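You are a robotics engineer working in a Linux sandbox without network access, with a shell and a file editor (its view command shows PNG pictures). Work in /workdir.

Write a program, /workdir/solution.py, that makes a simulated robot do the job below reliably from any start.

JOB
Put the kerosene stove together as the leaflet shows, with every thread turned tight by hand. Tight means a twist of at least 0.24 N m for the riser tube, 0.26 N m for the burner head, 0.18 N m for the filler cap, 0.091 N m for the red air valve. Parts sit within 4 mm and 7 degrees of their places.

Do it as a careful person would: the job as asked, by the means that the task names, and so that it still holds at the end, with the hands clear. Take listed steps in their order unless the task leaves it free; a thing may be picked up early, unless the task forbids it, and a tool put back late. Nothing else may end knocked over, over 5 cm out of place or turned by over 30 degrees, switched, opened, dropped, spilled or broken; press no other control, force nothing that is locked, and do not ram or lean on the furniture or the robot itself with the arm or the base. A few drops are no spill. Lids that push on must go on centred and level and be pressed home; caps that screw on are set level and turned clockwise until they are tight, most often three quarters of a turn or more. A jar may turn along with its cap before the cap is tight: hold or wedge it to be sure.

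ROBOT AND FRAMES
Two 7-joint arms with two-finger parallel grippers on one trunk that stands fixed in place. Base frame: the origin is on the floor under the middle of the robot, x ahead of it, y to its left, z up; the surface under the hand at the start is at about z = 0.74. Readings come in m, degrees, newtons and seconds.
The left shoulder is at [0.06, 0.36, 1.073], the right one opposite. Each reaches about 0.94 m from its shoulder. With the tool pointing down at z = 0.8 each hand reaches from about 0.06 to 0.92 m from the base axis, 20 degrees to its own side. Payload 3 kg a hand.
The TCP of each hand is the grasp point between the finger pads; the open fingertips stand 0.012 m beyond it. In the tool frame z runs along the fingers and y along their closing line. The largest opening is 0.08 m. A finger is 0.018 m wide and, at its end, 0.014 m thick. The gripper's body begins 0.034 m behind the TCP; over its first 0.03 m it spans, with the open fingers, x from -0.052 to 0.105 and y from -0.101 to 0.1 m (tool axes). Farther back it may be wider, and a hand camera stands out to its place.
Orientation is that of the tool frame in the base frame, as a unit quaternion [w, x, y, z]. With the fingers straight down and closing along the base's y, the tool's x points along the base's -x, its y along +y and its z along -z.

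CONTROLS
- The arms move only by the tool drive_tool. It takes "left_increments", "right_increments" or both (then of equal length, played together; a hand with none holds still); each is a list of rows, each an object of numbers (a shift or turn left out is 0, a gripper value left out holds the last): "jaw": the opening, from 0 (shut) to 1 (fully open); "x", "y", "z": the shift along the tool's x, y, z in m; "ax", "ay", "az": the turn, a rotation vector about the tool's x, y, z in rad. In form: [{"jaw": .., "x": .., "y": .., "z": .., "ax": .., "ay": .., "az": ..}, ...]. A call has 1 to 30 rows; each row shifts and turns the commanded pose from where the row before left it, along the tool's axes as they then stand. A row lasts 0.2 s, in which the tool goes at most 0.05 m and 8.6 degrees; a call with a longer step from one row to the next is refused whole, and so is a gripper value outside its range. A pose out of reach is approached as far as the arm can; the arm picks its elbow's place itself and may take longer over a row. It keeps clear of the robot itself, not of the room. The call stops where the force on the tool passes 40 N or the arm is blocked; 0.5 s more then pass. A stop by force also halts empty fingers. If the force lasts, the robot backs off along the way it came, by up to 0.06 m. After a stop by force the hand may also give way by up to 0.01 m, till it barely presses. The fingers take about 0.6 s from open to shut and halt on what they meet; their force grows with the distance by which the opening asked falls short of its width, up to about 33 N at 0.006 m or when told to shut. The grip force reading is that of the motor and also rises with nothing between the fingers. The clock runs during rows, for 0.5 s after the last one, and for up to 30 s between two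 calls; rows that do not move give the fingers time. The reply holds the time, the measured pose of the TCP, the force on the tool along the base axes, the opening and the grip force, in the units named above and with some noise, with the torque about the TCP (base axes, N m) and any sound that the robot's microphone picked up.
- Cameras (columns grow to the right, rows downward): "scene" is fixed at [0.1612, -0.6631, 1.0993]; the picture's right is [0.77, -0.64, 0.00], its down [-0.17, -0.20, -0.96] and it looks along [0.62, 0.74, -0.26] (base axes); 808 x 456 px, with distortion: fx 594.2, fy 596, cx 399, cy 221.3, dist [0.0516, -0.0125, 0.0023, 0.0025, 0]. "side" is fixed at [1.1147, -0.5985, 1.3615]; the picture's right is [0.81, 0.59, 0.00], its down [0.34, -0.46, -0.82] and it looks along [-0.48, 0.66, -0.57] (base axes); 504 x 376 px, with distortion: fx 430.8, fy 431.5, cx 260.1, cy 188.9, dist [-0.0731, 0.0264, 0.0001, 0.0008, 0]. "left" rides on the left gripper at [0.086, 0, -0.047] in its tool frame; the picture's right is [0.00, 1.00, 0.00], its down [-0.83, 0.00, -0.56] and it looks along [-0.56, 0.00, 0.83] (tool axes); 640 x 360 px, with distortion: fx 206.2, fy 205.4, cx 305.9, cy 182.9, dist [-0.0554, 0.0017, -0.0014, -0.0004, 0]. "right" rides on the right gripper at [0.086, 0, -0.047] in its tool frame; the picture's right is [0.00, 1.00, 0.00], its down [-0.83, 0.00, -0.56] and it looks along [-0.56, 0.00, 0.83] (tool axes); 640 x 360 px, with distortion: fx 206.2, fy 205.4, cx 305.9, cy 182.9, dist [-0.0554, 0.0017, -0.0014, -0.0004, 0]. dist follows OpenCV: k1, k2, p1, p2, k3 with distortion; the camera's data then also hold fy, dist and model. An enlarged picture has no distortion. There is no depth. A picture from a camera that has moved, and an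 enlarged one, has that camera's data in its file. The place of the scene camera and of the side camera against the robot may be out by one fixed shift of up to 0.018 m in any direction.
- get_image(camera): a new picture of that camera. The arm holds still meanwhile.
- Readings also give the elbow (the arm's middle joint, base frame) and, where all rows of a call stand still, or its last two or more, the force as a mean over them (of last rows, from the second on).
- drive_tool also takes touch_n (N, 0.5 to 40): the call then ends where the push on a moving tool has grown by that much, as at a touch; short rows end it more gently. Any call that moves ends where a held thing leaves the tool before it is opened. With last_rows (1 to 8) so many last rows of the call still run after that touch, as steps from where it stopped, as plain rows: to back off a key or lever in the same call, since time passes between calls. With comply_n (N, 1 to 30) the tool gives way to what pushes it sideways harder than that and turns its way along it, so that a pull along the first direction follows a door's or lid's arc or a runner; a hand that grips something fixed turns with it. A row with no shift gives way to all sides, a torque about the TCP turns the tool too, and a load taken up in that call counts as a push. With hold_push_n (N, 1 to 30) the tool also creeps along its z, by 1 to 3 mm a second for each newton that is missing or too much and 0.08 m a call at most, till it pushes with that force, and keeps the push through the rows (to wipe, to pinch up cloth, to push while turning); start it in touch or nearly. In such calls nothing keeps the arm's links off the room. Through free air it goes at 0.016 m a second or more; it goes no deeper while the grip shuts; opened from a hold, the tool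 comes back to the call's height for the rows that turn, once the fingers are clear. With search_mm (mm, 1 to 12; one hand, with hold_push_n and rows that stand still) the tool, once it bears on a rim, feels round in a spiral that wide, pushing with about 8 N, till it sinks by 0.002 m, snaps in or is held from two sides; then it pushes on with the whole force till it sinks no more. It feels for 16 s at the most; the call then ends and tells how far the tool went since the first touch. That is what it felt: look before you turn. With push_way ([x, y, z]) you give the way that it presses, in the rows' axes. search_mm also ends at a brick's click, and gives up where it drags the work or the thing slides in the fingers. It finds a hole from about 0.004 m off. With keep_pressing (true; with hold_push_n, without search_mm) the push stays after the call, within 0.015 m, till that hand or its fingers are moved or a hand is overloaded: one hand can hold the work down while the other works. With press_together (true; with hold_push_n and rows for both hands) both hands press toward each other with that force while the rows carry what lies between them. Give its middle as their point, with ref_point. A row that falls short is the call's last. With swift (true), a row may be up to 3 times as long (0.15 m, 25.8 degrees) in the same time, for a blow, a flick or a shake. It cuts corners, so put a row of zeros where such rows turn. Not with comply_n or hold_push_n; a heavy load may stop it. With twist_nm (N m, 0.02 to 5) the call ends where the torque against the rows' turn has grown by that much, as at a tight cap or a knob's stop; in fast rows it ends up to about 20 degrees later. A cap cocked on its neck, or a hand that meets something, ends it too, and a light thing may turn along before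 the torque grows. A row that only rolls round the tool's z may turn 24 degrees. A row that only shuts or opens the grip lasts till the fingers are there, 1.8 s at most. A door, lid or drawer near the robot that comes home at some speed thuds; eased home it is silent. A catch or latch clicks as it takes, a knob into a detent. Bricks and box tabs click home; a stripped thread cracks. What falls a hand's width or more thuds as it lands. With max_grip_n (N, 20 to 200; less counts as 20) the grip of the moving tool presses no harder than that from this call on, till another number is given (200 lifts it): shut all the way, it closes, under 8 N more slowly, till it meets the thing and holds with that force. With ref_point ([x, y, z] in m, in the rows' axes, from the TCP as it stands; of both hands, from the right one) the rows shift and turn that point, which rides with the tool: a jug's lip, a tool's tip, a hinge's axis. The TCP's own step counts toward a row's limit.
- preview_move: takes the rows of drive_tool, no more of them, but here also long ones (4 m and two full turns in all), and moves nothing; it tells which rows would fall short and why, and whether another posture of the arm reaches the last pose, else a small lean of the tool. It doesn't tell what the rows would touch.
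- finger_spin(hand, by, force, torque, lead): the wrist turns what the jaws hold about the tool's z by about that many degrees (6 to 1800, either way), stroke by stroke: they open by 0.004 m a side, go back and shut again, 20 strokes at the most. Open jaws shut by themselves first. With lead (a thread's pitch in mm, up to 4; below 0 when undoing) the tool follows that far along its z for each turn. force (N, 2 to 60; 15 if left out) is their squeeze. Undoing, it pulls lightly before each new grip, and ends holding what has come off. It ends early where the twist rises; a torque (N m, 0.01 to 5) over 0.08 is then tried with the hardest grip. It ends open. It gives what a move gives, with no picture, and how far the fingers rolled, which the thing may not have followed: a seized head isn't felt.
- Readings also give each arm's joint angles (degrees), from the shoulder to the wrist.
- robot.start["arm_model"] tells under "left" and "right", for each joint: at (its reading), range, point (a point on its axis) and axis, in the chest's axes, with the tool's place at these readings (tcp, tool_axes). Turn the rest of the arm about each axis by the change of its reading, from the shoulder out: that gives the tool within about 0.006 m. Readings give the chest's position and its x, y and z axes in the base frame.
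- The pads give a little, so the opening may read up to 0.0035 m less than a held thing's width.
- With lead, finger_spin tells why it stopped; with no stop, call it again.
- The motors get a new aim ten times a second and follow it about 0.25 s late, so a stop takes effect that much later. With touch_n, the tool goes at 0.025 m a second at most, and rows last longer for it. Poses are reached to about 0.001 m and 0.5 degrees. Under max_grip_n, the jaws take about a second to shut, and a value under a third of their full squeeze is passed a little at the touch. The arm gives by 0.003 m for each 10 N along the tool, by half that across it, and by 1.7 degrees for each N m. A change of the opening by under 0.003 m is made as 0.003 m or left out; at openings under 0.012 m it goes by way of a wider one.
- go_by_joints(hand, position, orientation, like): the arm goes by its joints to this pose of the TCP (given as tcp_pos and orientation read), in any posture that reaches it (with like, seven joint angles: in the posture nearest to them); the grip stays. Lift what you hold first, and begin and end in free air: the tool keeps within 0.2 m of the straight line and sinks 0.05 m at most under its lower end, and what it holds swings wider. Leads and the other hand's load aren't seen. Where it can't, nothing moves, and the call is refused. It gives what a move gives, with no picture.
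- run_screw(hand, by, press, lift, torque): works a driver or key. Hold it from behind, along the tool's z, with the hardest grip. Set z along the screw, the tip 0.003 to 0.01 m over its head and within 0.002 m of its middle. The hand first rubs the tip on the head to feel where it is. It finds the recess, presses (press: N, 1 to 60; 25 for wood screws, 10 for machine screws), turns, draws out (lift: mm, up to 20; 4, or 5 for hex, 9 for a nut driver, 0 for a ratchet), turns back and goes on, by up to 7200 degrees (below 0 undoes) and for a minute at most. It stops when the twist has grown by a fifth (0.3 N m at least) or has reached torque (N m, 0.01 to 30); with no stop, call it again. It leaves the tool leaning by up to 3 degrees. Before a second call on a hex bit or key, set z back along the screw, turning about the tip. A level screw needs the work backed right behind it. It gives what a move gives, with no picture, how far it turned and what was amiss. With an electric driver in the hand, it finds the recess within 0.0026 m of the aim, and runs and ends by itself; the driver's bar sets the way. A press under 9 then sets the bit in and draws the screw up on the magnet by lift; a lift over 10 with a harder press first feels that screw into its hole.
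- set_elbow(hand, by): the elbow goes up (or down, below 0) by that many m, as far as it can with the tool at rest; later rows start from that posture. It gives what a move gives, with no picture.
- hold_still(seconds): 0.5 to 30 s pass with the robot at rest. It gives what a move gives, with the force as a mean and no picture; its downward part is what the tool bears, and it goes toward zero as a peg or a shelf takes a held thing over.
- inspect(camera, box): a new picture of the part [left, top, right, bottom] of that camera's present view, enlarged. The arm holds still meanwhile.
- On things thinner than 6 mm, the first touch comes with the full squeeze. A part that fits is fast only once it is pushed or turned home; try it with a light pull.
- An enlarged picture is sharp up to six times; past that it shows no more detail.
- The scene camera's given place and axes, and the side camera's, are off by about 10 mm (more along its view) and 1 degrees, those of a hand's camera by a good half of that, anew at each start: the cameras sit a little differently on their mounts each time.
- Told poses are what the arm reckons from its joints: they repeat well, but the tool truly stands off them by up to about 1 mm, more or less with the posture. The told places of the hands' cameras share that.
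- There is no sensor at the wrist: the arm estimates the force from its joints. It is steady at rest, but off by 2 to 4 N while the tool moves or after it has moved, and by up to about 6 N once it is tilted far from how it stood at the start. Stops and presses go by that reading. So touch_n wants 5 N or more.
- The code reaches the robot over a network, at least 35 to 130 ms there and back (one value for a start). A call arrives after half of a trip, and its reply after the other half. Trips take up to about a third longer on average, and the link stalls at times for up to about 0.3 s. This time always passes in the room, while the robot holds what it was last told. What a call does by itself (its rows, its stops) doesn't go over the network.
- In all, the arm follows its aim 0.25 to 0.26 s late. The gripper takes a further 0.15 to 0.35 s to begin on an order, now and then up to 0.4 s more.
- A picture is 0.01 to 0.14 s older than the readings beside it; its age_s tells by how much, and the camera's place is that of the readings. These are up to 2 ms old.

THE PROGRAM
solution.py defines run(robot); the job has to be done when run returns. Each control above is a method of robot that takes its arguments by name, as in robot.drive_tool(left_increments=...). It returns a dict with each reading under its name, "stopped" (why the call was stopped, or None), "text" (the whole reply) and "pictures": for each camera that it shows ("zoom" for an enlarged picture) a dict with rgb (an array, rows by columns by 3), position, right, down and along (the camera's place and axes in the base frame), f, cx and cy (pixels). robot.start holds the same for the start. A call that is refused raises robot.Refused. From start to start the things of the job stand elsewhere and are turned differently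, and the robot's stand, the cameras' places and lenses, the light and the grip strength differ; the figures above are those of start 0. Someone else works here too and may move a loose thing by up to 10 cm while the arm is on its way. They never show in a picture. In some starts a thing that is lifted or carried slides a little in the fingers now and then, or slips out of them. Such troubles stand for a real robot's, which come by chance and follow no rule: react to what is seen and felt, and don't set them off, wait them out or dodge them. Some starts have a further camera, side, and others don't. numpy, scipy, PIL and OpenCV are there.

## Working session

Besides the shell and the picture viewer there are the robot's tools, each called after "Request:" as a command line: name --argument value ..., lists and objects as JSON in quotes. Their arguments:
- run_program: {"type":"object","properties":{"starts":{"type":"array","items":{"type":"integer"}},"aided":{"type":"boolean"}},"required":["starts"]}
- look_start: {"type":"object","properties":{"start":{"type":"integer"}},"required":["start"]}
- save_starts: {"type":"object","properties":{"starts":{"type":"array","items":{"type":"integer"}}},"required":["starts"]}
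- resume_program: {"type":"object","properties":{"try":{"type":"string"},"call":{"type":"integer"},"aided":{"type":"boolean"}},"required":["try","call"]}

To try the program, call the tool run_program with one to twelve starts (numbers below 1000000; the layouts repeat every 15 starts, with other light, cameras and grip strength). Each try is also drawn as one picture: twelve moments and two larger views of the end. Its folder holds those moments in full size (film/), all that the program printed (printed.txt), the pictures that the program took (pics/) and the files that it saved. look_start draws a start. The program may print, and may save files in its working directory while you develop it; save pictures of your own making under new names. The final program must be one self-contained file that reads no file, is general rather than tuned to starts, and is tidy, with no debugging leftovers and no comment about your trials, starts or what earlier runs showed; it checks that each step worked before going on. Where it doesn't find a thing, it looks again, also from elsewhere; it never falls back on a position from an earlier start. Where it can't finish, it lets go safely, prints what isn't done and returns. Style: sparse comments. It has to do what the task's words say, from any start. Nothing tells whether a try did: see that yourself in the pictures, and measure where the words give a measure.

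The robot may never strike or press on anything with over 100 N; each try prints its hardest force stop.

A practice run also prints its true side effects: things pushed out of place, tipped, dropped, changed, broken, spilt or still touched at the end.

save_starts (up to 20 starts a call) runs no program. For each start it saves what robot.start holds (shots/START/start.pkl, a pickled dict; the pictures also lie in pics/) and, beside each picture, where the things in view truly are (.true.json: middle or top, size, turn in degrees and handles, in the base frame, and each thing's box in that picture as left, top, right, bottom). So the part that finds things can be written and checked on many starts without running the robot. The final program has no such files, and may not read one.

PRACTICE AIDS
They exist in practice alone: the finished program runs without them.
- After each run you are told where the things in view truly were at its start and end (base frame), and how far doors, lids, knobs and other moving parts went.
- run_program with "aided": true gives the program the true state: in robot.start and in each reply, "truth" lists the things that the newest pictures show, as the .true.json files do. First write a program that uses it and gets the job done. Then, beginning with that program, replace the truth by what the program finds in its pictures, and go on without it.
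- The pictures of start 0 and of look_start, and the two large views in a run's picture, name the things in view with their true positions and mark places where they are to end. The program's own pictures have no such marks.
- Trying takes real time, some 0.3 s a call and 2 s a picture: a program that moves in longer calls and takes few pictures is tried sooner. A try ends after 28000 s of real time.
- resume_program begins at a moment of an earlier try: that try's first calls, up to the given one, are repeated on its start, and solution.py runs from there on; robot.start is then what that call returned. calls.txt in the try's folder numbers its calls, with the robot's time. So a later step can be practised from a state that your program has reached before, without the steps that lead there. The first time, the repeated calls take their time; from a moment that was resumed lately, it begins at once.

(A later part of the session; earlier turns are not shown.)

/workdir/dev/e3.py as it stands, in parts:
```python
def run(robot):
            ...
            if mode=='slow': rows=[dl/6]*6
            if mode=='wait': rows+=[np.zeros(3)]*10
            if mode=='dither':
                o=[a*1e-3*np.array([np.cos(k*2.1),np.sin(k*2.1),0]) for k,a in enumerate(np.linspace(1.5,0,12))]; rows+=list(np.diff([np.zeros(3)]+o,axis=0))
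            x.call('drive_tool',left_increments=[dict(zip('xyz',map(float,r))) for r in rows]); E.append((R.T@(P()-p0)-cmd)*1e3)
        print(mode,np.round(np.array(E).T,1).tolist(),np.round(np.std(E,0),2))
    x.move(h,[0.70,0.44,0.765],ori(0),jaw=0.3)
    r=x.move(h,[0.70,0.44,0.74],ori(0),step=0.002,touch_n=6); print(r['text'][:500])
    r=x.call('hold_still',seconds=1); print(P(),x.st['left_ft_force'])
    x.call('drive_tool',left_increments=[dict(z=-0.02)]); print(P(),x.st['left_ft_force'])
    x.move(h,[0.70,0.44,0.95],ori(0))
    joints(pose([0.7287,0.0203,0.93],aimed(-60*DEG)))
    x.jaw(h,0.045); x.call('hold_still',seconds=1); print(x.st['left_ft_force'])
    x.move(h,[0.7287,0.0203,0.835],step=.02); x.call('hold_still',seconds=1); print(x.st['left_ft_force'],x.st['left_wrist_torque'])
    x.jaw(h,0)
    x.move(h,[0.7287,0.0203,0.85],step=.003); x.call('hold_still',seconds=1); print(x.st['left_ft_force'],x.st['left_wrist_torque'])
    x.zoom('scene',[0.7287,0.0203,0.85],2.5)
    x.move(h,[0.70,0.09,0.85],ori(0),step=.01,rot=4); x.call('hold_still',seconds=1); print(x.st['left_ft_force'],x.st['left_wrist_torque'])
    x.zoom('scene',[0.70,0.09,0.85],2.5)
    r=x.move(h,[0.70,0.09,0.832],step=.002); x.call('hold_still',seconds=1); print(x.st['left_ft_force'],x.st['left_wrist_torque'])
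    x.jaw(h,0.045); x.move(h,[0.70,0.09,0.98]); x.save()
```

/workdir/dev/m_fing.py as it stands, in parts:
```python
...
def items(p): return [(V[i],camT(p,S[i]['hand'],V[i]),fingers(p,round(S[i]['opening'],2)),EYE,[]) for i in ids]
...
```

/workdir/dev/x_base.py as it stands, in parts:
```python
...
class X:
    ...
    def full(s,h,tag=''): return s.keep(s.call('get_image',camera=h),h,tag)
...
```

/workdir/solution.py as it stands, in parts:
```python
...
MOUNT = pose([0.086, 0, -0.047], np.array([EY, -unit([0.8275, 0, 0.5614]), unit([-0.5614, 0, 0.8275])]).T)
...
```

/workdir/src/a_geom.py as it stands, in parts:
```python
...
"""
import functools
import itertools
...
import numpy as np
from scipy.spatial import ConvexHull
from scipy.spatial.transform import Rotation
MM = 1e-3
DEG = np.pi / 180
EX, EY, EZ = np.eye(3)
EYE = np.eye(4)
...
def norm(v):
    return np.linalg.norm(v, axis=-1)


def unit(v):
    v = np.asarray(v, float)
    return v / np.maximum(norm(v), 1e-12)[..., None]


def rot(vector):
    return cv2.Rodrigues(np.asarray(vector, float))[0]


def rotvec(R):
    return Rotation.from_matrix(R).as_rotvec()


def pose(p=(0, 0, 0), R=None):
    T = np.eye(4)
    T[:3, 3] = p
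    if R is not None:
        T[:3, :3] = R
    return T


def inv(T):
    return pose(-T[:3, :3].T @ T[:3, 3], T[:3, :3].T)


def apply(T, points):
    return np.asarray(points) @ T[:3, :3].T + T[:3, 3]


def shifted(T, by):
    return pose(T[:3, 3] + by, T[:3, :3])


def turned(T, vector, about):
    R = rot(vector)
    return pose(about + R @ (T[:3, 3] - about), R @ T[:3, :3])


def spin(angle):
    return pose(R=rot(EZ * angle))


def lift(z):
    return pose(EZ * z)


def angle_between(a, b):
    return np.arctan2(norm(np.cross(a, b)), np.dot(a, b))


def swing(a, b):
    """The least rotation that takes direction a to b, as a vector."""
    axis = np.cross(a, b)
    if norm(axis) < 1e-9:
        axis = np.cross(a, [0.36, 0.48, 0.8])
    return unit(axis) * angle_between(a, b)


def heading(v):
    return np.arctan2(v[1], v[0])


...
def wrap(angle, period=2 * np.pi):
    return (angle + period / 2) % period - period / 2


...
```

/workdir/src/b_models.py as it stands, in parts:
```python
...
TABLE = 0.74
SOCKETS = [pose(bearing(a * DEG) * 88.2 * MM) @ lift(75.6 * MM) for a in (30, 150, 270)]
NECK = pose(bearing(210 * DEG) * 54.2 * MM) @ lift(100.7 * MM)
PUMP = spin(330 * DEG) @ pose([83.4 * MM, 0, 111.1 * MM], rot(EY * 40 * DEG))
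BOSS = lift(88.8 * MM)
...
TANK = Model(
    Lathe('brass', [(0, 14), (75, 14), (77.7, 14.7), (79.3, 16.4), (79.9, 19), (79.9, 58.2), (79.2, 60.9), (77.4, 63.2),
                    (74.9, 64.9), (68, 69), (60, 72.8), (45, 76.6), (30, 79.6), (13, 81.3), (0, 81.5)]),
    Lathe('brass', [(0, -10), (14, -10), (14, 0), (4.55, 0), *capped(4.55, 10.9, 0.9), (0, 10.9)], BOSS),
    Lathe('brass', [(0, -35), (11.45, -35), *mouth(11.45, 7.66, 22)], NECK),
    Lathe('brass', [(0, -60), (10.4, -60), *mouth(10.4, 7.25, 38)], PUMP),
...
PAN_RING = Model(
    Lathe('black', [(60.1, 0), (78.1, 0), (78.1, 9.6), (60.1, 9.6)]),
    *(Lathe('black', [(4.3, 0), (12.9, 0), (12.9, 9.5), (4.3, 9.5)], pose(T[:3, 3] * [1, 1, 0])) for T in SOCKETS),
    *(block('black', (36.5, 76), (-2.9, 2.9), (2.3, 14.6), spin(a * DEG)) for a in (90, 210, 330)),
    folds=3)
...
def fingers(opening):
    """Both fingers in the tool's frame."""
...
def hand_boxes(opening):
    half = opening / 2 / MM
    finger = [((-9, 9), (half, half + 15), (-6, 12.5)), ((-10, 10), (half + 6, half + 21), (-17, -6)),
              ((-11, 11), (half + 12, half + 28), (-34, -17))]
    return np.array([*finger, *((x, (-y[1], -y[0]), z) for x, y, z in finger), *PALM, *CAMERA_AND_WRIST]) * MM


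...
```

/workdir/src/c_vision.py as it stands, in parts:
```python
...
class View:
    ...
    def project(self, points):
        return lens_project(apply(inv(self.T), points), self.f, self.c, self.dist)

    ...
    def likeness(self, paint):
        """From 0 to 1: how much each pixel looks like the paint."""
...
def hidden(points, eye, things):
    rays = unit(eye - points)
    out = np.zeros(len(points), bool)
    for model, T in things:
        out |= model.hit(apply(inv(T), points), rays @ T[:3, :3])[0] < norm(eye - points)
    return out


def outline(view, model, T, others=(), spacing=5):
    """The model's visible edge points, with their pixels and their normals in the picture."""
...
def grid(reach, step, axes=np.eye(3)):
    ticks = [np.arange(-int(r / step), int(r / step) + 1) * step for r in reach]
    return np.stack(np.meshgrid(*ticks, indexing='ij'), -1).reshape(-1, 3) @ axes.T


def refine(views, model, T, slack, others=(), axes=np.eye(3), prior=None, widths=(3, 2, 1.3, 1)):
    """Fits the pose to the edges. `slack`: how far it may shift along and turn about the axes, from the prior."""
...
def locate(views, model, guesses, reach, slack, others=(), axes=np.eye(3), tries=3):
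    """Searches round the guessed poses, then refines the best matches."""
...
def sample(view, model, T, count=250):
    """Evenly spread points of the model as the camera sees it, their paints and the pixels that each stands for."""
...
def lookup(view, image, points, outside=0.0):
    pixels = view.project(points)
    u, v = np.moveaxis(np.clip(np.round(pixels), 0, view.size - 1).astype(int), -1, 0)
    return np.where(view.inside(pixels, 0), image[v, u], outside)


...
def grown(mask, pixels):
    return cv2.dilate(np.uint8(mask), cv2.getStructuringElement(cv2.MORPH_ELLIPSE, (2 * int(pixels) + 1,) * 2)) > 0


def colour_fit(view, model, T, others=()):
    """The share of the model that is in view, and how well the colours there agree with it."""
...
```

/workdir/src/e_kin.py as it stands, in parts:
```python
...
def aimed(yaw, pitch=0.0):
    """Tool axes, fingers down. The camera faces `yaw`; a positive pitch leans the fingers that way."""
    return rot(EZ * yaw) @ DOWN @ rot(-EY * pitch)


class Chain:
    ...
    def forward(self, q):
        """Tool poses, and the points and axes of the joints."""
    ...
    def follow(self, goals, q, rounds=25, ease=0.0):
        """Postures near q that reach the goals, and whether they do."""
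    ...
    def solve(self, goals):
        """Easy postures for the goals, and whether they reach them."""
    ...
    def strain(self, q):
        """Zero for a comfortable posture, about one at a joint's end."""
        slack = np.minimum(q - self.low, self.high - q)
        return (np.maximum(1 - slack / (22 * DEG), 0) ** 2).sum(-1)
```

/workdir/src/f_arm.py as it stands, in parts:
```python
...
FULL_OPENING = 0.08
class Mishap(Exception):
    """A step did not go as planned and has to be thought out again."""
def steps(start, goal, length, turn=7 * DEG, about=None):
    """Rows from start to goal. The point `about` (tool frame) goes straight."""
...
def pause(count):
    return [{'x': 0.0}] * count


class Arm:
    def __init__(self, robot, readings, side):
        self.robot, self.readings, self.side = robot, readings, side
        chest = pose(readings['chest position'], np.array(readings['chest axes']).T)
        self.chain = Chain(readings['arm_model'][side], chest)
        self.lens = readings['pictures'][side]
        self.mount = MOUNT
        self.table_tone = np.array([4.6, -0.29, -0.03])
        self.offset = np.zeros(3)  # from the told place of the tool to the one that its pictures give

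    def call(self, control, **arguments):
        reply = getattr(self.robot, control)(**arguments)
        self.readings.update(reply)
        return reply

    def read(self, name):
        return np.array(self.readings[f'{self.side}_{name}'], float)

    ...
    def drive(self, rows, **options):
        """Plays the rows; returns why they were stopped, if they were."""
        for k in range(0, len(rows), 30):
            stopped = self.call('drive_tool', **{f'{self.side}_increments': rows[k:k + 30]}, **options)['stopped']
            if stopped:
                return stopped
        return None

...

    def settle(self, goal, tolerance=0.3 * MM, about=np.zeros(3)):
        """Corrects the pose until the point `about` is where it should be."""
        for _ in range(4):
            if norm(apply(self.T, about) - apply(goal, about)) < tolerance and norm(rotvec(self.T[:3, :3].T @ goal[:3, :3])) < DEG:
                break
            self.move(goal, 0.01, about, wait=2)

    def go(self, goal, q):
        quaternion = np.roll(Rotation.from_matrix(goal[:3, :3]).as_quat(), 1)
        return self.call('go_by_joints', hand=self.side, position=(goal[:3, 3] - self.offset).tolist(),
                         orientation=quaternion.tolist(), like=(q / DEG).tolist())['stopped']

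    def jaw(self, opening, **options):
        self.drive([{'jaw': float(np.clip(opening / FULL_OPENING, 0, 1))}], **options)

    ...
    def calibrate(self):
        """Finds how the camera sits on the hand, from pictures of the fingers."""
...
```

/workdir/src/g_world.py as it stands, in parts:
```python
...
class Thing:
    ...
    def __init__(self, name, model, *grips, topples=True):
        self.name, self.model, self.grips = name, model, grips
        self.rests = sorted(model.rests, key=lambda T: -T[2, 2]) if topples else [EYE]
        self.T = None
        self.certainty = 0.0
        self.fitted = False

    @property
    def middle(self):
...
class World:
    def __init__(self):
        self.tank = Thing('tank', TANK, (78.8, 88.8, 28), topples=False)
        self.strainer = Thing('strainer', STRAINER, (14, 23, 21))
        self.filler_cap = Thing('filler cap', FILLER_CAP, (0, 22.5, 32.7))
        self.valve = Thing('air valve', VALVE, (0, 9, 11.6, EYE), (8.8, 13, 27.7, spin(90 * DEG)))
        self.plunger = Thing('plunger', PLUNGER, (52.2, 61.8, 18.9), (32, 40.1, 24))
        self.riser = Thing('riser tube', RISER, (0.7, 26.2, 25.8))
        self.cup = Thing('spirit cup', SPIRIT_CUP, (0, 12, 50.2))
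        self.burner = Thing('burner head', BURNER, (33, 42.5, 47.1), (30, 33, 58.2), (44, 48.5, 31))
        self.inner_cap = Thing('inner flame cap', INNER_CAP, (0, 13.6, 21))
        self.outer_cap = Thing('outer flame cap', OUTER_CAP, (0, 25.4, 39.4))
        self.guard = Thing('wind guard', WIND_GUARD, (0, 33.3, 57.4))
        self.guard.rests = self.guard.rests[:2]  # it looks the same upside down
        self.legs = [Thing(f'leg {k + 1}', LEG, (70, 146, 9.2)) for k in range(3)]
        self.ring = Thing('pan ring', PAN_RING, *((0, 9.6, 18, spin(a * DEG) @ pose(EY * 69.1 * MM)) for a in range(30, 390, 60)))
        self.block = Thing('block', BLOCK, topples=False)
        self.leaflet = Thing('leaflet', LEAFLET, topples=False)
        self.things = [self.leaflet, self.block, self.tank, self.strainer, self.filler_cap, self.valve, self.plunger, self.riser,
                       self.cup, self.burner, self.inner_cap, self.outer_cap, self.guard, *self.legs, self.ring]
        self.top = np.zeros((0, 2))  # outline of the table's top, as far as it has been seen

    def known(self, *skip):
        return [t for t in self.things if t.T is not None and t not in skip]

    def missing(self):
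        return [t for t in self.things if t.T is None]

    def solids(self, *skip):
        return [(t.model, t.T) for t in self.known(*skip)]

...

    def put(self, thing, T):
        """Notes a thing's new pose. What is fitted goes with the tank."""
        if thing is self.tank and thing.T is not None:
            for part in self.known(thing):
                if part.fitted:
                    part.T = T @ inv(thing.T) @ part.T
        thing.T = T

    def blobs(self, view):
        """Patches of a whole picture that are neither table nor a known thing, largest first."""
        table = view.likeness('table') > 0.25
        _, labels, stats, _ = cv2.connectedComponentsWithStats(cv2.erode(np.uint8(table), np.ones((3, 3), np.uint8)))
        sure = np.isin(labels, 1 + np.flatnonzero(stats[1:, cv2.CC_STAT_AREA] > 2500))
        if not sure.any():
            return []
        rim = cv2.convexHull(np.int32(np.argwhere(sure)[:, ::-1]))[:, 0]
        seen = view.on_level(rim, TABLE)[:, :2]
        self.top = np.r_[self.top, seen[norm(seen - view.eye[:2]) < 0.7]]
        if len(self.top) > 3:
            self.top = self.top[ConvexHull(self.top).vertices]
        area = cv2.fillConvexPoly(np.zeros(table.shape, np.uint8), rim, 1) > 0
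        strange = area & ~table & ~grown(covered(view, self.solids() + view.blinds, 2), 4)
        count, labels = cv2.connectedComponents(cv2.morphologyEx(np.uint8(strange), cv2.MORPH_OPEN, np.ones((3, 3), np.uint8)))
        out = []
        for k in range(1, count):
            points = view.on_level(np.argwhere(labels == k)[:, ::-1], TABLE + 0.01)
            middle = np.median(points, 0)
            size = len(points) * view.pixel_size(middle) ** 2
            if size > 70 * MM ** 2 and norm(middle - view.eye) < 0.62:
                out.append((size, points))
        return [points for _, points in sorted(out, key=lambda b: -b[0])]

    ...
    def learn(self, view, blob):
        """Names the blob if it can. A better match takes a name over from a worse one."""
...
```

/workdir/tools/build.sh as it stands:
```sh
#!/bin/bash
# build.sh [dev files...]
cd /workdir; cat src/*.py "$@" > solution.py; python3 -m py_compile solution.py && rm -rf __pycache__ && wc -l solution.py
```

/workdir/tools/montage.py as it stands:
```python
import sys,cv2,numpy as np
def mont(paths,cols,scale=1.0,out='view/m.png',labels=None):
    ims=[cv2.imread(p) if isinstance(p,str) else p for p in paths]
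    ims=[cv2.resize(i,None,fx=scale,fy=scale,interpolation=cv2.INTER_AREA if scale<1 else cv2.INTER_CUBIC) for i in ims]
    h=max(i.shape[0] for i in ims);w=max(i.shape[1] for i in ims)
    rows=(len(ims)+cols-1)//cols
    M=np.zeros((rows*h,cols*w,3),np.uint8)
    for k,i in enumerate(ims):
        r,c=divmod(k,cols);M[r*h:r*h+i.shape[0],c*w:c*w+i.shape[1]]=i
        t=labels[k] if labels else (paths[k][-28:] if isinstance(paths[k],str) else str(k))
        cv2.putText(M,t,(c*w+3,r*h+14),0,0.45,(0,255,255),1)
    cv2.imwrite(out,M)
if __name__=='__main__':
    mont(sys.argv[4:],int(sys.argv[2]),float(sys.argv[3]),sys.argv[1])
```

```bash
cd /workdir; python3 - <<'EOF'
s=open('src/g_world.py').read()
s=s.replace("""        self.T = None
        self.certainty = 0.0
        self.fitted = False

""","""        self.local = None  # its pose in the room or, once it is fitted, on its base
        self.base = None
        self.certainty = 0.0

    @property
    def T(self):
        if self.base is None:
            return self.local
        return None if self.base.T is None else self.base.T @ self.local

    @T.setter
    def T(self, T):
        self.local = T if self.base is None else inv(self.base.T) @ T

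    @property
    def fitted(self):
        return self.base is not None

    def attach(self, base):
        T, self.base = self.T, base
        self.T = T

""")
i=s.index("    def put(self"); j=s.index("    def blobs(")
s=s[:i]+s[j:]
s=s.replace("return [t for t in self.things if t.T is None]","return [t for t in self.things if t.local is None]")
open('src/g_world.py','w').write(s)
EOF
cat > src/h_plan.py <<'EOF'


# ---------------------------------------------------------------- choosing grasps and ways

TURNS = np.arange(24) * 15 * DEG
PAD_MIDDLE, PAD_HALF = 3.2 * MM, 7.5 * MM
STAND_OFF = 0.07
FAR = 0.03  # gaps wider than this are all the same
MARGINS = np.array([1.0] * 6 + [4.0] * 5 + [10.0] * 2) * MM  # for the boxes of the hand

Grasp = collections.namedtuple('Grasp', 'cost G width pitch')
Stance = collections.namedtuple('Stance', 'cost T q')
Transfer = collections.namedtuple('Transfer', 'cost arm grasp source goal pick place')


def box_gaps(points, boxes):
    inside = ((points > boxes[..., 0].min(0) - FAR) & (points < boxes[..., 1].max(0) + FAR)).all(1)
    points = points[inside, None]
    return norm(np.maximum(np.maximum(boxes[..., 0] - points, points - boxes[..., 1]), 0)).min(0, initial=FAR)


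def box_heights(T, boxes):
    return T[2, 3] - TABLE + (boxes * T[2, :3, None]).min(2).sum(1)


def hand_gaps(T, boxes, cloud):
    points = apply(inv(T), cloud)
    return np.r_[box_gaps(points, boxes[:6]), box_gaps(points, boxes[6:11]), box_gaps(points, boxes[11:])]


def link_gap(joints, cloud):
    """From the forearm and the wrist to the cloud."""
    cloud = cloud[cloud[:, 2] > joints[3:, 2].min() - 0.075 - FAR]
    gaps = [joints[3:, 2].min() - 0.075 - TABLE]
    for a, b in zip(joints[3:6], joints[4:7]):
        s = np.clip((cloud - a) @ (b - a) / max((b - a) @ (b - a), 1e-9), 0, 1)
        gaps.append(norm(cloud - a - s[:, None] * (b - a)).min(initial=1.0) - 0.075)
    return min(gaps)


def ajar(width):
    return min(width + 12 * MM, FULL_OPENING)


def backing(T):
    """The way in which the open hand comes to a pose and leaves it."""
    return unit(EZ - T[:3, 2])


@functools.lru_cache(None)
def grasps(thing):
    """Ways to hold the thing, best first. G is the tool's pose in the thing's frame."""
    out = []
    for rank, (low, high, width, *frame) in enumerate(thing.grips):
        frames = [frame[0], frame[0] @ spin(np.pi)] if frame else [EYE]
        cloud = apply(inv(frames[0]), thing.model.cloud)
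        boxes = hand_boxes(width * MM + 1.6 * MM)
        line = np.linspace(low, high, int(high - low) * 2) * MM
        pitches = np.arange(-40, 41, 10) if thing.model in (TANK, PAN_RING) else np.arange(-170, 181, 10)
        for pitch, e, h in itertools.product(pitches * DEG, np.array([0, 4, -4, 8, -8]) * MM,
                                             np.arange(high + 8, max(low - 4, high - 32), -1.5) * MM):
            if e and not 25 * DEG < abs(pitch) < 155 * DEG:
                continue
            G = pose([e, 0, h], aimed(0, pitch))
            reach = np.abs((line[:, None] * EZ - G[:3, 3]) @ G[:3, :3]).max(1)
            length = (reach < PAD_HALF).sum() * 0.5
            G = G @ lift(-PAD_MIDDLE)
            if length >= min(4, high - low - 0.5) and (hand_gaps(G, boxes, cloud) > np.r_[[0.5 * MM] * 6, MARGINS[6:]]).all():
                cost = 4 / length + 0.5 * (reach.min() / PAD_HALF) ** 2 + abs(pitch) + 25 * abs(e) + 0.3 * rank * (not frame)
                out += [Grasp(cost + 3 * abs(h - high * MM), F @ G, width * MM, pitch) for F in frames]
    return sorted(out, key=lambda g: g.cost)


class Site:
    """Equivalent poses of a thing, to be taken from or put at, and what stands round them."""

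    def __init__(self, poses, cloud, way=None, sweep=0, costs=0.0):
        self.poses, self.way, self.sweep = np.array(poses), way, sweep
        self.costs = costs + np.zeros(len(poses))
        self.cloud = cloud[norm(cloud - self.poses[0, :3, 3]) < 0.42]
        self.reached = {}

    def off_table(self, grasp):
        boxes = hand_boxes(ajar(grasp.width))
        return np.array([(box_heights(T, boxes) > MARGINS + 0.7 * MM).all() and T[2, 2] < -0.45 for T in self.poses @ grasp.G])

    def crowding(self, T, width):
        """The cost of the things near the hand, on its way in and out."""
        cost, boxes = 0.0, hand_boxes(ajar(width))
        ways = [backing(T)] + ([] if self.way is None else [self.way])
        for back in [0 * EZ] + [way * d for way in ways for d in (0.015, 0.035, STAND_OFF)]:
            spare = hand_gaps(shifted(T, back), boxes, self.cloud) - MARGINS
            if spare.min() < 0:
                return np.inf
            cost = max(cost, 0.35 * np.exp(-spare / np.maximum(2 * MARGINS, 3 * MM))[:11].sum())
        return cost

    def stance(self, arm, grasp):
        """The best of the poses for this arm and grasp, as (number, Stance), or None."""
        tools = self.poses @ grasp.G
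        usable = self.off_table(grasp) & (norm(tools[:, :2, 3] - arm.chain.shoulder[:2]) < 0.93)
        key = arm.side, np.round(grasp.G[:3, :3], 2).tobytes(), np.round(grasp.G[:2, 3] / 0.03).tobytes()
        usable &= self.reached.get(key, True)
        if not usable.any():
            return None
        costs, q = np.full(len(tools), np.inf), np.zeros((len(tools), 7))
        q[usable], ok = arm.chain.solve(tools[usable])
        ok &= arm.chain.follow(np.array([shifted(T, 0.04 * EZ) for T in tools[usable]]), q[usable], 8)[1]
        self.reached.setdefault(key, np.ones(len(tools), bool))[usable] = ok
        usable[usable] = ok
        for k in np.flatnonzero(usable):
            costs[k] = self.costs[k] + 0.5 * arm.chain.strain(q[k]) + self.crowding(tools[k], grasp.width)
            if link_gap(arm.chain.forward(q[k:k + 1])[1][0], self.cloud) < 5 * MM:
                costs[k] = np.inf
        broken = np.where(np.abs(q - np.roll(q, 1, 0)).max(1) > 40 * DEG, np.inf, 0)
        costs = np.max([costs] + [np.roll(costs, k + 1) + np.roll(broken, k) for k in range(self.sweep)], 0)
        k = costs.argmin()
        return (k, Stance(costs[k], tools[k], q[k])) if np.isfinite(costs[k]) else None


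def spun(thing, T):
    """The poses in which a thing looks just as it does in T."""
    if thing.model.folds:
        return [T]
    return [T @ spin(heading(T[2, :2]) * (abs(T[2, 2]) < 0.95) + a) for a in TURNS]


def best_transfer(arms, thing, source, goals, allowed=lambda grasp: True, patience=60):
    """The cheapest way to take the thing from the site `source` to the site that `goals` gives for the grasp."""
    best, tried = None, collections.Counter()
    for grasp in filter(allowed, grasps(thing)):
        if best and (grasp.cost > best.cost - 0.25 or sum(tried.values()) > patience):
            break
        kind = grasp.G[:3, :3].round(2).tobytes(), grasp.G[:2, 3].round(1).tobytes(), grasp.width
        if tried[kind] >= 7 or not source.off_table(grasp).any():
            continue
        goal = goals(grasp)
        if not goal.off_table(grasp).any():
            continue
        tried[kind] += 1
        for arm in arms:
            pick = source.stance(arm, grasp)
            place = pick and goal.stance(arm, grasp)
            if place and (not best or grasp.cost + pick[1].cost + place[1].cost < best.cost):
                best = Transfer(grasp.cost + pick[1].cost + place[1].cost, arm, grasp, source.poses[pick[0]],
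                                goal.poses[place[0]], pick[1], place[1])
    return best


def way_gaps(arm, a, b, cloud, load):
    """The least gap at each point of the way from posture a to b. `load`: a held model and its pose in the tool."""
    count = int(np.abs((b - a) * [1, 1, 1, 1, 0.5, 0.5, 0.25]).max() / (1.2 * DEG)) + 2
    tools, joints, _ = arm.chain.forward(np.linspace(a, b, count))
    boxes, gaps = hand_boxes(arm.opening), []
    for T, points in zip(tools, joints):
        near = cloud[norm(cloud - T[:3, 3]) < 0.35]
        gap = min(hand_gaps(T, boxes, near).min(), box_heights(T, boxes).min(), link_gap(points, cloud))
        if load:
            box, at = np.array([load[0].low, load[0].high]).T[None], T @ load[1]
            gap = min(gap, box_gaps(apply(inv(at), near), box)[0], box_heights(at, box)[0])
        gaps.append(gap)
    return np.array(gaps)


def raised(arm, q, level):
    T = arm.chain.forward(q[None])[0][0]
    inward = unit((arm.chain.shoulder - T[:3, 3]) * [1, 1, 0])
    goals = np.array([shifted(T, EZ * (level - T[2, 3]) + inward * d) for d in (0, 0.02, 0.05, 0.09)])
    found, ok = arm.chain.follow(goals, np.tile(q, (len(goals), 1)))
    return found[ok.argmax()] if ok.any() else q


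def route(arm, q, cloud, load=None, margin=0.018):
    """Postures that lead to q: up, across and down, no higher than need be."""
    levels = arm.chain.forward(np.array([arm.q, q]))[0][:, 2, 3]
    for rise in (0, 0.025, 0.05, 0.08, 0.12, 0.17, 0.23, 0.3):
        a, b = (raised(arm, end, levels.max() + rise) for end in (arm.q, q))
        legs = (way_gaps(arm, end, top, cloud, load) for end, top in ((arm.q, a), (q, b)))
        if way_gaps(arm, a, b, cloud, load).min() > margin and all(g.min() > min(g[0] - 2 * MM, 8 * MM) for g in legs):
            return [a, b, q]
    raise Mishap('there is no free way for the arm')
EOF
sed -i 's/^import functools/import collections\nimport functools/' src/a_geom.py
cat > dev/t_grasp.py <<'EOF'
exec(open('/workdir/tools/lib.py').read())
import time
W=World()
for t in W.things[2:]:
    t0=time.time(); g=grasps(t); print(t.name,len(g),round(time.time()-t0,1),[(round(x.cost,2),round(x.pitch/DEG),round(x.G[2,3]/MM,1),round(x.width/MM)) for x in g[:4]])
EOF
python3 dev/t_grasp.py | sed 's/np.float64//g'
```

```text
tank 6 0.2 [((0.77), 0, (94.0), 28), ((1.12), 0, (95.5), 28), ((1.29), -10, (95.5), 28), ((1.29), 10, (95.5), 28)]
strainer 1128 0.4 [((0.45), 0, (23.7), 21), ((0.46), 0, (22.2), 21), ((0.46), 0, (20.7), 21), ((0.47), 0, (19.2), 21)]
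filler cap 2337 1.4 [((0.3), 0, (17.2), 33), ((0.31), 0, (15.7), 33), ((0.31), 0, (18.7), 33), ((0.31), 0, (14.2), 33)]
air valve 3584 0.5 [((0.45), 0, (9.7), 12), ((0.45), 0, (9.7), 12), ((0.46), 0, (8.2), 12), ((0.46), 0, (8.2), 12)]
plunger 1695 1.1 [((0.45), 0, (62.5), 19), ((0.46), 0, (61.0), 19), ((0.46), 0, (59.5), 19), ((0.47), 0, (58.0), 19)]
riser tube 2539 1.2 [((0.3), 0, (20.9), 26), ((0.31), 0, (19.4), 26), ((0.31), 0, (22.4), 26), ((0.31), 0, (17.9), 26)]
spirit cup 1398 1.0 [((0.35), 0, (9.7), 50), ((0.35), 0, (8.2), 50), ((0.36), 0, (11.2), 50), ((0.39), 0, (6.7), 50)]
burner head 748 3.1 [((0.62), 0, (46.2), 47), ((0.84), 0, (47.7), 47), ((0.94), -10, (47.7), 47), ((0.94), 10, (47.7), 47)]
inner flame cap 1564 0.5 [((0.33), 0, (9.8), 21), ((0.35), 0, (11.3), 21), ((0.36), 0, (8.3), 21), ((0.38), 0, (12.8), 21)]
outer flame cap 2504 2.3 [((0.3), 0, (20.1), 39), ((0.31), 0, (18.6), 39), ((0.31), 0, (21.6), 39), ((0.31), 0, (17.1), 39)]
wind guard 1843 4.0 [((0.29), 0, (28.0), 57), ((0.3), 0, (29.5), 57), ((0.3), 0, (26.5), 57), ((0.3), 0, (25.0), 57)]
leg 1 1307 0.8 [((0.29), 0, (140.7), 9), ((0.3), 0, (139.2), 9), ((0.3), 0, (137.7), 9), ((0.31), 0, (136.2), 9)]
leg 2 1307 0.8 [((0.29), 0, (140.7), 9), ((0.3), 0, (139.2), 9), ((0.3), 0, (137.7), 9), ((0.31), 0, (136.2), 9)]
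leg 3 1307 0.8 [((0.29), 0, (140.7), 9), ((0.3), 0, (139.2), 9), ((0.3), 0, (137.7), 9), ((0.31), 0, (136.2), 9)]
pan ring 32 0.8 [((0.45), 0, (10.3), 18), ((0.45), 0, (10.3), 18), ((0.46), 0, (8.8), 18), ((0.46), 0, (8.8), 18)]
```

```bash
cd /workdir; sed -i 's/(0, 9.6, 18, spin/(0, 9.6, 18.8, spin/' src/g_world.py
cat > src/i_cell.py <<'EOF'


# ---------------------------------------------------------------- looking, taking and carrying

LOOKOUTS = [  # hand, place of the tool, yaw and pitch in degrees
    ('left', (0.70, 0.40, 1.09), 0, -10), ('left', (0.68, 0.13, 1.09), 0, -10),
    ('right', (0.68, -0.13, 1.09), 0, -10), ('right', (0.70, -0.40, 1.09), 0, -10),
    ('right', (0.80, -0.28, 1.06), 90, -10), ('right', (0.74, -0.06, 1.07), 180, -20), ('right', (0.58, -0.25, 1.0), 0, -10),
    ('right', (0.72, -0.55, 1.04), 0, 0), ('right', (0.72, -0.05, 1.06), 60, 0),
    ('left', (0.80, 0.28, 1.06), -90, -10), ('left', (0.74, 0.06, 1.07), 180, -20), ('left', (0.58, 0.25, 1.0), 0, -10),
    ('left', (0.72, 0.58, 1.04), 0, 0), ('left', (0.72, 0.05, 1.06), -60, 0),
]


class Cell:
    """Both arms and the table. One arm works at a time, the other one waits beside the robot."""

    def __init__(self, robot):
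        self.robot, self.world = robot, World()
        readings = dict(robot.start)
        self.arms = {side: Arm(robot, readings, side) for side in ('left', 'right')}
        self.out = set(self.arms.values())
        self.arm = self.arms['left']
        self.held, self.grip = None, None  # the thing in the working hand, and its pose in the tool's frame

    def use(self, arm):
        for other in self.out - {arm}:
            self.arm = other
            self.park()
        self.arm = arm
        self.out.add(arm)

    def park(self):
        goal = pose([0.36, 0.55 * np.sign(self.arm.chain.shoulder[1]), 1.08], aimed(0))
        self.travel(self.arm.chain.solve([goal])[0][0])
        self.out.discard(self.arm)

    def travel(self, q):
        arm = self.arm
        for stop in route(arm, q, self.world.cloud(self.held), self.held and (self.held.model, self.grip)):
            start = arm.q
            count = int(np.ceil(np.abs((stop - start) * [1, 1, 1, 1, 1, 1, 0.25]).max() / (40 * DEG) - 0.005))
            postures = np.linspace(start, stop, count + 1)[1:]
            for posture, T in zip(postures, arm.chain.forward(postures)[0]):
                self.check(arm.go(T, posture))

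    def reach(self, goal, near):
        """Travels to the pose, in a posture like `near`."""
        q, ok = self.arm.chain.follow(goal[None], near[None])
        if not ok[0]:
            raise Mishap('a pose is out of reach')
        self.travel(q[0])

    def check(self, stopped):
        if self.held and self.arm.opening < self.width - 4 * MM:
            lost, self.held = self.held, None
            lost.T = None
            raise Mishap(f'the {lost.name} slipped out of the fingers')
        if stopped:
            raise Mishap(f'the arm was stopped: {stopped}')

    def move(self, goal, length=0.03, **options):
        self.check(self.arm.move(goal, length, **options))

    def picture(self, points=None, margin=0.0):
        self.arm.rest()
        view = self.arm.picture(points, margin)
        if self.held:
            self.held.T = view.tool @ self.grip
        return view

    def portrait(self, thing, margin=6 * MM):
        return self.picture(apply(thing.T, thing.model.corners), margin)

    def glance(self):
        """Takes a whole picture, forgets what is no longer where it was and names what is new."""
        world, view = self.world, self.picture()
        table = 1 - grown(view.likeness('table') < 0.3, 1)
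        for thing in world.known(self.held, *world.legs):
            if not thing.fitted and norm(thing.middle - view.eye) < 0.42:
                points = sample(view, thing.model, thing.T, 100)[0]
                seen = view.inside(view.project(points)) & ~hidden(points, view.eye, world.solids(thing) + view.blinds)
                if seen.sum() > max(0.5 * len(seen), 10) and lookup(view, table, points[seen]).mean() > (0.75 if thing.model.radius < 0.05 else 0.25):
                    dbg('gone', thing.name)  #D
                    world.forget(thing)
        tried = []
        while world.missing() and len(tried) < 25:
            blob = next((b for b in world.blobs(view) if all(norm(b.mean(0) - p) > 6 * MM for p in tried)), None)
            if blob is None:
                break
            tried.append(blob.mean(0))
            thing = world.learn(self.picture(blob, 0.015 + 0.15 * norm(np.ptp(blob, axis=0))), blob)
            dbg('blob', blob.mean(0)[:2] / MM, len(blob), thing and (thing.name, round(thing.certainty, 2), thing.middle / MM, round(np.arccos(thing.T[2, 2]) / DEG)))  #D
        return view

    def survey(self, wanted, at_least=0):
        """Looks at the table from one place after another until the wanted things are found."""
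        lookouts = sorted(LOOKOUTS, key=lambda l: l[0] != self.arm.side) if not at_least else LOOKOUTS
        for k, (side, place, yaw, pitch) in enumerate(lookouts):
            if k >= at_least and all(t.T is not None for t in wanted):
                return
            arm = self.arms[side]
            q, ok = arm.chain.solve([pose(place, aimed(yaw * DEG, pitch * DEG))])
            if ok[0] and (arm is self.arm or not self.held):
                self.use(arm)
                if not self.held and arm.opening < 0.07:
                    arm.jaw(FULL_OPENING)
                self.travel(q[0])
                self.world.blobs(self.glance())
        for thing in wanted:
            if thing.T is None:
                raise Mishap(f'the {thing.name} is not to be seen')

    def measure(self, thing, view):
        """Fits a thing that stands on the table to a close picture. False if it is not there."""
        others, model = self.world.solids(thing), thing.model
        tilt = 0.02 if thing in (self.world.tank, *self.world.legs) else 0.004 if thing.upright else 0.015
        guesses = [turned(thing.T, EZ * a * DEG, thing.middle) for a in ((0, -3, 3) if model.folds or not thing.upright else (0,))]
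        T, edges = locate([view], model, guesses, [7 * MM, 7 * MM, 0], [6 * MM, 6 * MM, 1 * MM, tilt, tilt, 0.1], others)
        colours = colour_fit(view, model, T, others)[1]
        dbg('measure', thing.name, round(edges, 2), round(colours, 2), (apply(T, model.centre) - thing.middle) / MM, T[:3, 3] / MM, view=(view, [(model, T)], others))  #D
        if edges < 0.22 or colours < 0.4:
            return False
        thing.T = T
        return True

    def take(self, thing, transfer):
        """Looks at the thing from close by, grips it and lifts it."""
        arm, grasp, world = transfer.arm, transfer.grasp, self.world
        self.use(arm)
        G = inv(thing.T) @ transfer.pick.T
        self.reach(shifted(transfer.pick.T, backing(transfer.pick.T) * STAND_OFF), transfer.pick.q)
        arm.jaw(ajar(grasp.width))
        before = {t: t.middle for t in world.known()}
        self.glance()
        if thing.T is None or any(t.T is not None and norm(t.middle - p) > 0.012 for t, p in before.items()):
            raise Mishap('something on the table has moved')
        if not self.measure(thing, self.portrait(thing, 10 * MM)):
            world.forget(thing)
            raise Mishap(f'the {thing.name} is not where it was')
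        goal = thing.T @ G
        goal = shifted(goal, EZ * max((MARGINS - box_heights(goal, hand_boxes(arm.opening))).max(), 0))
        self.move(shifted(goal, backing(goal) * 0.028), 0.02)
        arm.settle(shifted(goal, backing(goal) * 0.028), 0.6 * MM)
        arm.move(goal, 4 * MM, touch_n=7)
        dbg('at grasp', (arm.T - goal)[:3, 3] / MM, arm.read('ft_force'))  #D
        if norm((arm.T - goal)[:3, 3]) > 3 * MM:
            arm.move(shifted(goal, backing(goal) * STAND_OFF))
            raise Mishap(f'the fingers met something beside the {thing.name}')
        arm.settle(goal, 0.5 * MM)
        arm.jaw(0)
        dbg('gripped', round(arm.opening / MM, 1), round(grasp.width / MM, 1), arm.read('grip_force'), arm.read('ft_force'))  #D
        if not -4 * MM < arm.opening - grasp.width < 2.5 * MM:
            self.let_go(grasp.width)
            world.forget(thing)
            raise Mishap(f'the grip on the {thing.name} failed')
        self.held, self.width = thing, arm.opening
        self.grip = inv(arm.T) @ thing.T
        self.grip = shifted(self.grip, -EY * (self.grip @ G @ lift(PAD_MIDDLE))[1, 3])

    def let_go(self, width, way=None):
        arm = self.arm
        if self.held:
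            self.held.T, self.held = arm.T @ self.grip, None
        arm.drive([{'jaw': float(min(w, FULL_OPENING) / FULL_OPENING)} for w in (width + 4 * MM, ajar(width))])
        arm.move(shifted(arm.T, (backing(arm.T) if way is None else way) * STAND_OFF), 0.015)

    def measure_grip(self):
        """Fits the held thing to a picture: it may have shifted in the fingers."""
        thing, model = self.held, self.held.model
        thing.T = self.arm.T @ self.grip
        view = self.portrait(thing, 5 * MM)
        others, axes = self.world.solids(thing), view.tool[:3, :3]
        slack = [2 * MM, 0.5 * MM, 1 * MM, 0.01, 0.015, 0.01]
        T, edges = locate([view], model, [thing.T], [2 * MM, 0, 2 * MM], slack, others, axes)
        grip = inv(view.tool) @ T
        dbg('in hand', thing.name, round(edges, 2), (grip - self.grip)[:3, 3] / MM, rotvec(grip[:3, :3] @ self.grip[:3, :3].T) / DEG, view=(view, [(model, T)], others))  #D
        thing.T, self.grip = T, grip

    def spots(self, thing, arms, count=5):
        """Free places on the table, near the thing, that the arms reach."""
        world, radius = self.world, norm(thing.model.corners[:, :2]).max()
        points = grid([0.25, 0.6, 0], 0.015) + [0.7, 0, TABLE]
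        room = cKDTree(world.cloud(thing)[:, :2]).query(points[:, :2])[0] - radius
        tall = world.cloud(thing)
        high = cKDTree(tall[tall[:, 2] > TABLE + 0.05, :2]).query(points[:, :2])[0]
        inset = world.inset(points) - radius
        far = np.array([norm(points[:, :2] - a.chain.shoulder[:2]) for a in arms])
        cost = (3 * np.maximum(0.06 - room, 0) + 1.5 * np.maximum(0.13 - high, 0) + 3 * np.maximum(0.06 - inset, 0)
                + 3 * np.maximum(far - 0.73, 0).sum(0) + 0.15 * norm(points - thing.middle))
        cost[(room < 0.02) | (inset < 0.02)] = np.inf
        out = []
        while len(out) < count and np.isfinite(cost.min()):
            out.append(points[cost.argmin()])
            cost[norm(points - out[-1]) < 0.05] = np.inf
        return out

    def set_down(self, goal, near, width):
        """Carries the held thing to a pose on the table and leaves it there."""
        arm, thing = self.arm, self.held
        self.reach(shifted(goal @ inv(self.grip), EZ * 0.04), near)
        self.measure_grip()
        goal = goal @ inv(self.grip)
        lowest = min(apply(goal @ self.grip, thing.model.cloud)[:, 2].min() - TABLE, box_heights(goal, hand_boxes(ajar(width))).min())
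        self.move(shifted(goal, EZ * (5 * MM - lowest)), 0.015)
        arm.move(shifted(goal, EZ * (-1.5 * MM - lowest)), 1.5 * MM, touch_n=5)
        dbg('set down', (arm.T - goal)[2, 3] / MM + lowest / MM, arm.read('ft_force'))  #D
        self.let_go(width)
        rest = max(thing.rests, key=lambda T: T[2, 2] * goal[2, :3] @ self.grip[:3, 2] + np.sqrt(1 - T[2, 2] ** 2) * norm(thing.T[:2, 2]))
        T = turned(thing.T, swing(thing.T[:3, :3] @ rest[2, :3], EZ), thing.T[:3, 3])
        thing.T = pose([*T[:2, 3], TABLE + rest[2, 3]], T[:3, :3])
        if not self.measure(thing, self.portrait(thing, 10 * MM)):
            self.world.forget(thing)
            self.glance()
EOF
cat > src/j_job.py <<'EOF'


# ---------------------------------------------------------------- the job

# seat: the part's pose on its host; depth: how far it goes in from where it first meets something
Step = collections.namedtuple('Step', 'part host seat depth torque', defaults=[0.0])


def leaflet_steps(w):
    return [
        Step(w.strainer, w.tank, NECK @ lift(-14 * MM), 14 * MM),
        Step(w.filler_cap, w.tank, NECK @ lift(-11 * MM), 20 * MM, 0.18),
        Step(w.valve, w.filler_cap, lift(24 * MM), 8 * MM, 0.091),
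        Step(w.plunger, w.tank, PUMP @ lift(-32 * MM), 32 * MM),
        Step(w.riser, w.tank, BOSS, 11 * MM, 0.24),
        Step(w.cup, w.riser, lift(26.2 * MM), 15 * MM),
        Step(w.burner, w.riser, lift(29.1 * MM), 12 * MM, 0.26),
        Step(w.inner_cap, w.burner, lift(50 * MM), 10 * MM),
        Step(w.outer_cap, w.burner, lift(44 * MM), 21 * MM),
        Step(w.guard, w.burner, lift(33 * MM), 38 * MM),
        *(Step(leg, w.tank, socket @ lift(-28 * MM), 28 * MM) for leg, socket in zip(w.legs, SOCKETS)),
        Step(w.ring, w.tank, lift(200.6 * MM), 9 * MM),
    ]


class Job(Cell):
    def seat_site(self, step):
        seat = step.host.T @ step.seat
        turns = TURNS[::8] if step.part is self.world.ring else TURNS
        return Site([seat @ spin(a) for a in turns], self.world.cloud(step.part), seat[:3, 2], 6 if step.torque else 0)

    def direct(self, step, T, arms):
        """The best way from the pose T straight to the seat."""
        part, seat = step.part, self.seat_site(step)
        source = Site(spun(part, T), self.world.cloud(part), EZ)
        allowed = (lambda g: g.pitch == 0 and g.width < 0.02 + (part is not self.world.valve)) if step.torque else (lambda g: True)
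        return best_transfer(arms, part, source, lambda grasp: seat, allowed)

    def relay(self, step):
        """A way to a place on the table from where the part can go on to its seat."""
        part, cloud = step.part, self.world.cloud(step.part)
        source = Site(spun(part, part.T), cloud, EZ)
        seat = step.host.T @ step.seat
        near = lambda p: sorted(self.arms.values(), key=lambda a: norm(p - a.chain.shoulder))
        for first, second in itertools.product(near(part.middle), near(seat[:3, 3])):
            for spot in self.spots(part, [first, second], 3):
                if not self.direct(step, pose(spot), [second]):
                    continue

                def goals(grasp):
                    tilts = [0] if part.upright else [0, 10, -10, 20, -20]
                    poses = [pose(R=rot(grasp.G[:3, 1] * t * DEG)) for t in tilts]
                    poses = [shifted(T, -EZ * apply(T, part.model.cloud)[:, 2].min()) for T in poses]
                    return Site([pose(spot) @ spin(a) @ T for T in poses for a in TURNS], cloud, EZ,
                                costs=np.repeat(np.abs(tilts), len(TURNS)) / 15)
                transfer = best_transfer([first], part, source, goals)
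                if transfer:
                    return transfer
        raise Mishap(f'the {part.name} cannot be reached')

    def pick_up(self, part, transfer):
        """Returns the part's goal as it now lies in the hand."""
        turn = inv(transfer.source) @ part.T
        dbg('plan', part.name, transfer.arm.side, round(transfer.cost, 2), 'pitch', round(transfer.grasp.pitch / DEG), transfer.grasp.G[:3, 3] / MM, 'goal', transfer.goal[:3, 3] / MM, round(np.arccos(transfer.goal[2, 2]) / DEG))  #D
        self.take(part, transfer)
        self.move(shifted(self.arm.T, EZ * 0.04), 0.01)
        return transfer.goal @ turn

    def aim(self, step):
        """Measures the held part and its host. Returns the tool's pose with the part on its seat."""
        world, part, host = self.world, step.part, step.host
        self.measure_grip()
        seat = host.T @ step.seat
        close = self.picture(apply(seat, [EZ * step.depth, EZ * 0]), max(norm(part.model.corners[:, :2]).max(), 0.016) + 4 * MM)
        views = [close, self.glance()]
        for thing in dict.fromkeys([world.tank, host]):
            others = world.solids(thing)
            if thing is world.tank:
                T, edges = locate(views, thing.model, [thing.T], [4 * MM, 4 * MM, 0], [4 * MM, 4 * MM, 1 * MM, 0.004, 0.004, 0.03], others)
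            else:
                T, edges = refine([close], thing.model, thing.T, [0.6 * MM, 0.6 * MM, 0.6 * MM, 0.01, 0.01, 0.01], others)
            dbg('host', thing.name, round(edges, 2), (T - thing.T)[:3, 3] / MM, rotvec(T[:3, :3] @ thing.T[:3, :3].T) / DEG, T[:3, 3] / MM, view=(close, [(thing.model, T)], others))  #D
            thing.T = T
        seat = host.T @ step.seat
        R = rot(swing(part.T[:3, 2], seat[:3, 2])) @ part.T[:3, :3]
        if part is world.ring:
            R = R @ rot(EZ * wrap(heading(R.T @ seat[:3, 0]), 2 * np.pi / 3))
        return pose(seat[:3, 3], R) @ inv(self.grip)

    def insert(self, step, goal):
        arm, axis, tip = self.arm, (goal @ self.grip)[:3, 2], self.grip[:3, 3]
        left = lambda: (apply(arm.T, tip) - apply(goal, tip)) @ axis
        above = shifted(goal, axis * (step.depth + 3 * MM))
        self.move(above, 0.01, about=tip)
        arm.settle(above, 0.25 * MM, tip)
        dbg('above', (apply(arm.T, tip) - apply(above, tip)) / MM, arm.read('ft_force'))  #D
        for k in range(3):
            stopped = arm.move(shifted(goal, -axis * 4 * MM), 2 * MM, touch_n=7)
            arm.drive(pause(3))
            dbg('inserted', round(left() / MM, 1), (apply(arm.T, tip) - apply(goal, tip)) / MM, arm.read('ft_force'), stopped, arm.readings['text'][:0])  #D
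            if left() < 2 * MM or step.torque and left() < step.depth - 2 * MM:
                break
            arm.drive(pause(2), hold_push_n=12, search_mm=3, push_way=(axis @ arm.T[:3, :3]).tolist())
            dbg('searched', round(left() / MM, 1), (apply(arm.T, tip) - apply(goal, tip)) / MM, arm.read('ft_force'), arm.readings['text'].split('clock')[0])  #D
            if left() < 2 * MM or step.torque:
                break

    def screw(self, step, goal):
        arm = self.arm
        centre = (goal @ self.grip)[:3, 3]
        start = arm.T
        total = 0
        for stroke in range(12):
            for k in range(3):
                a = arm.T
                stopped = arm.drive(steps(a, turned(a, -EZ * 30 * DEG, centre), 0.01, 4 * DEG), hold_push_n=5, twist_nm=step.torque * 1.5)
                tq = arm.read('wrist_torque')
                total += rotvec(a[:3, :3] @ arm.T[:3, :3].T)[2] / DEG
                dbg('turn', round(total), round((arm.T - goal)[2, 3] / MM, 1), arm.read('ft_force'), tq, stopped, arm.readings['text'].split('clock')[0])  #D
                if stopped:
                    arm.drive(pause(3))
                    dbg('  rest', arm.read('ft_force'), arm.read('wrist_torque'))  #D
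                    return
            arm.jaw(0.036 if step.part is self.world.valve else ajar(self.width))
            back = pose([*start[:2, 3], arm.T[2, 3]], start[:3, :3])
            if step.part is self.world.valve:
                back = turned(arm.T, EZ * 179 * DEG, centre)
                start = back
            arm.move(back)
            arm.settle(back)
            arm.jaw(0)
            dbg('regrip', arm.opening / MM, arm.read('ft_force'), arm.read('wrist_torque'))  #D

    def fit(self, step):
        part, world = step.part, self.world
        for _ in range(3):
            self.survey([part, world.tank])
            transfer = self.direct(step, part.T, self.arms.values())
            if transfer:
                break
            transfer = self.relay(step)
            self.set_down(self.pick_up(part, transfer), transfer.place.q, transfer.grasp.width)
        goal = self.pick_up(part, transfer)
        self.reach(goal @ lift(step.depth + 0.03) @ inv(self.grip), transfer.place.q)
        goal = self.aim(step)
        self.insert(step, goal)
        if step.torque:
            self.screw(step, goal)
        axis = (goal @ self.grip)[:3, 2]
        self.let_go(transfer.grasp.width, axis)
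        part.attach(world.tank)
        view = self.portrait(part)
        others = world.solids(part)
        seat = step.host.T @ step.seat
        guesses = [seat @ spin(a) for a in TURNS[:12]] if part is world.valve else [part.T]
        T, edges = locate([view], part.model, guesses, [0, 0, 8 * MM], [0.5 * MM, 0.5 * MM, 5 * MM, 0.02, 0.02, 0.1], others, seat[:3, :3])
        dbg('fitted', part.name, round(edges, 2), (inv(seat) @ T)[:3, 3] / MM, round(angle_between(seat[:3, 2], T[:3, 2]) / DEG, 1), view=(view, [(part.model, T)], others))  #D
        part.T = T


def run(robot):
    job = Job(robot)
    for arm in job.arms.values():
        arm.calibrate()
    job.survey(job.world.things, 4)
    for step in leaflet_steps(job.world):
        for attempt in range(3):
            try:
                job.fit(step)
                break
            except Mishap as mishap:
                print(f'{step.part.name}: {mishap}')
                dbg('MISHAP', mishap)  #D
                if job.held:
                    return
    job.park()
EOF
python3 - <<'EOF'
s=open('/workdir/src/a_geom.py').read()
s=s.replace("import ConvexHull","import ConvexHull, cKDTree"); open('/workdir/src/a_geom.py','w').write(s)
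s=open('/workdir/src/g_world.py').read()
s=s.replace("    def blobs(",'''    def forget(self, thing):
        thing.T = None
        for leg in self.legs if thing is self.block else ():
            if not leg.fitted:
                leg.T = None

    def blobs(''')
open('/workdir/src/g_world.py','w').write(s)
s=open('/workdir/src/f_arm.py').read()
s=s.replace("""        self.readings.update(reply)
""","""        self.readings.update(reply)
        self.still = control in ('get_image', 'inspect')
""").replace("""        self.mount = MOUNT
""","""        self.mount, self.still = MOUNT, False
""").replace('''    def settle(''','''    def rest(self):
        if not self.still:
            self.drive(pause(3))

    def settle(''')
open('/workdir/src/f_arm.py','w').write(s)
EOF
cat > dev/rec.py <<'EOF'


# dev: log and overlays
import pickle, time, os, re
np.set_printoptions(precision=2,suppress=True,linewidth=200,legacy='1.25')
CALLS=[0]; CLOCK=[0]; T0=time.time(); NV=[0]
_call=Arm.call
def _count(self,control,**k):
    r=_call(self,control,**k); CALLS[0]+=1; CLOCK[0]=r['clock']; return r
Arm.call=_count
def dbg(*a,view=None):
    tag=''
    if view:
        v,things,others=view; NV[0]+=1; tag=f'[v{NV[0]}]'; os.makedirs('v',exist_ok=True)
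        im=(255*(v.rgb[:,:,::-1]/255.)**0.75).astype('uint8')
        for m,T in things:
            for u,w in outline(v,m,T,others,7)[1]: cv2.circle(im,(int(round(u*4)),int(round(w*4))),4,(255,0,255),-1,cv2.LINE_AA,2)
        cv2.imwrite(f'v/{NV[0]}.jpg',im)
        with open(f'v/{NV[0]}.pkl','wb') as f: pickle.dump(dict(rgb=v.rgb,T=v.T,tool=v.tool,f=v.f,c=v.c,dist=v.dist,tone=v.table_tone,things=[T for m,T in things],others=[(MODELNAME(m),T) for m,T in others],name=MODELNAME(things[0][0]),opening=OPEN[0]),f)
    with open('log.txt','a') as f: print(re.sub(r' +',' ',' '.join(map(str,(f'#{CALLS[0]} {CLOCK[0]:.0f}s/{time.time()-T0:.0f}',*a,tag)))).replace('[ ','[').replace('array',''),file=f)
MODELNAME=lambda m: next((k for k,v in globals().items() if v is m),None)
OPEN=[0]
_view=Arm.view
def _rec(self,p): OPEN[0]=self.opening; return _view(self,p)
Arm.view=_rec
EOF
tools/build.sh dev/rec.py
```

```text
1585 solution.py
```

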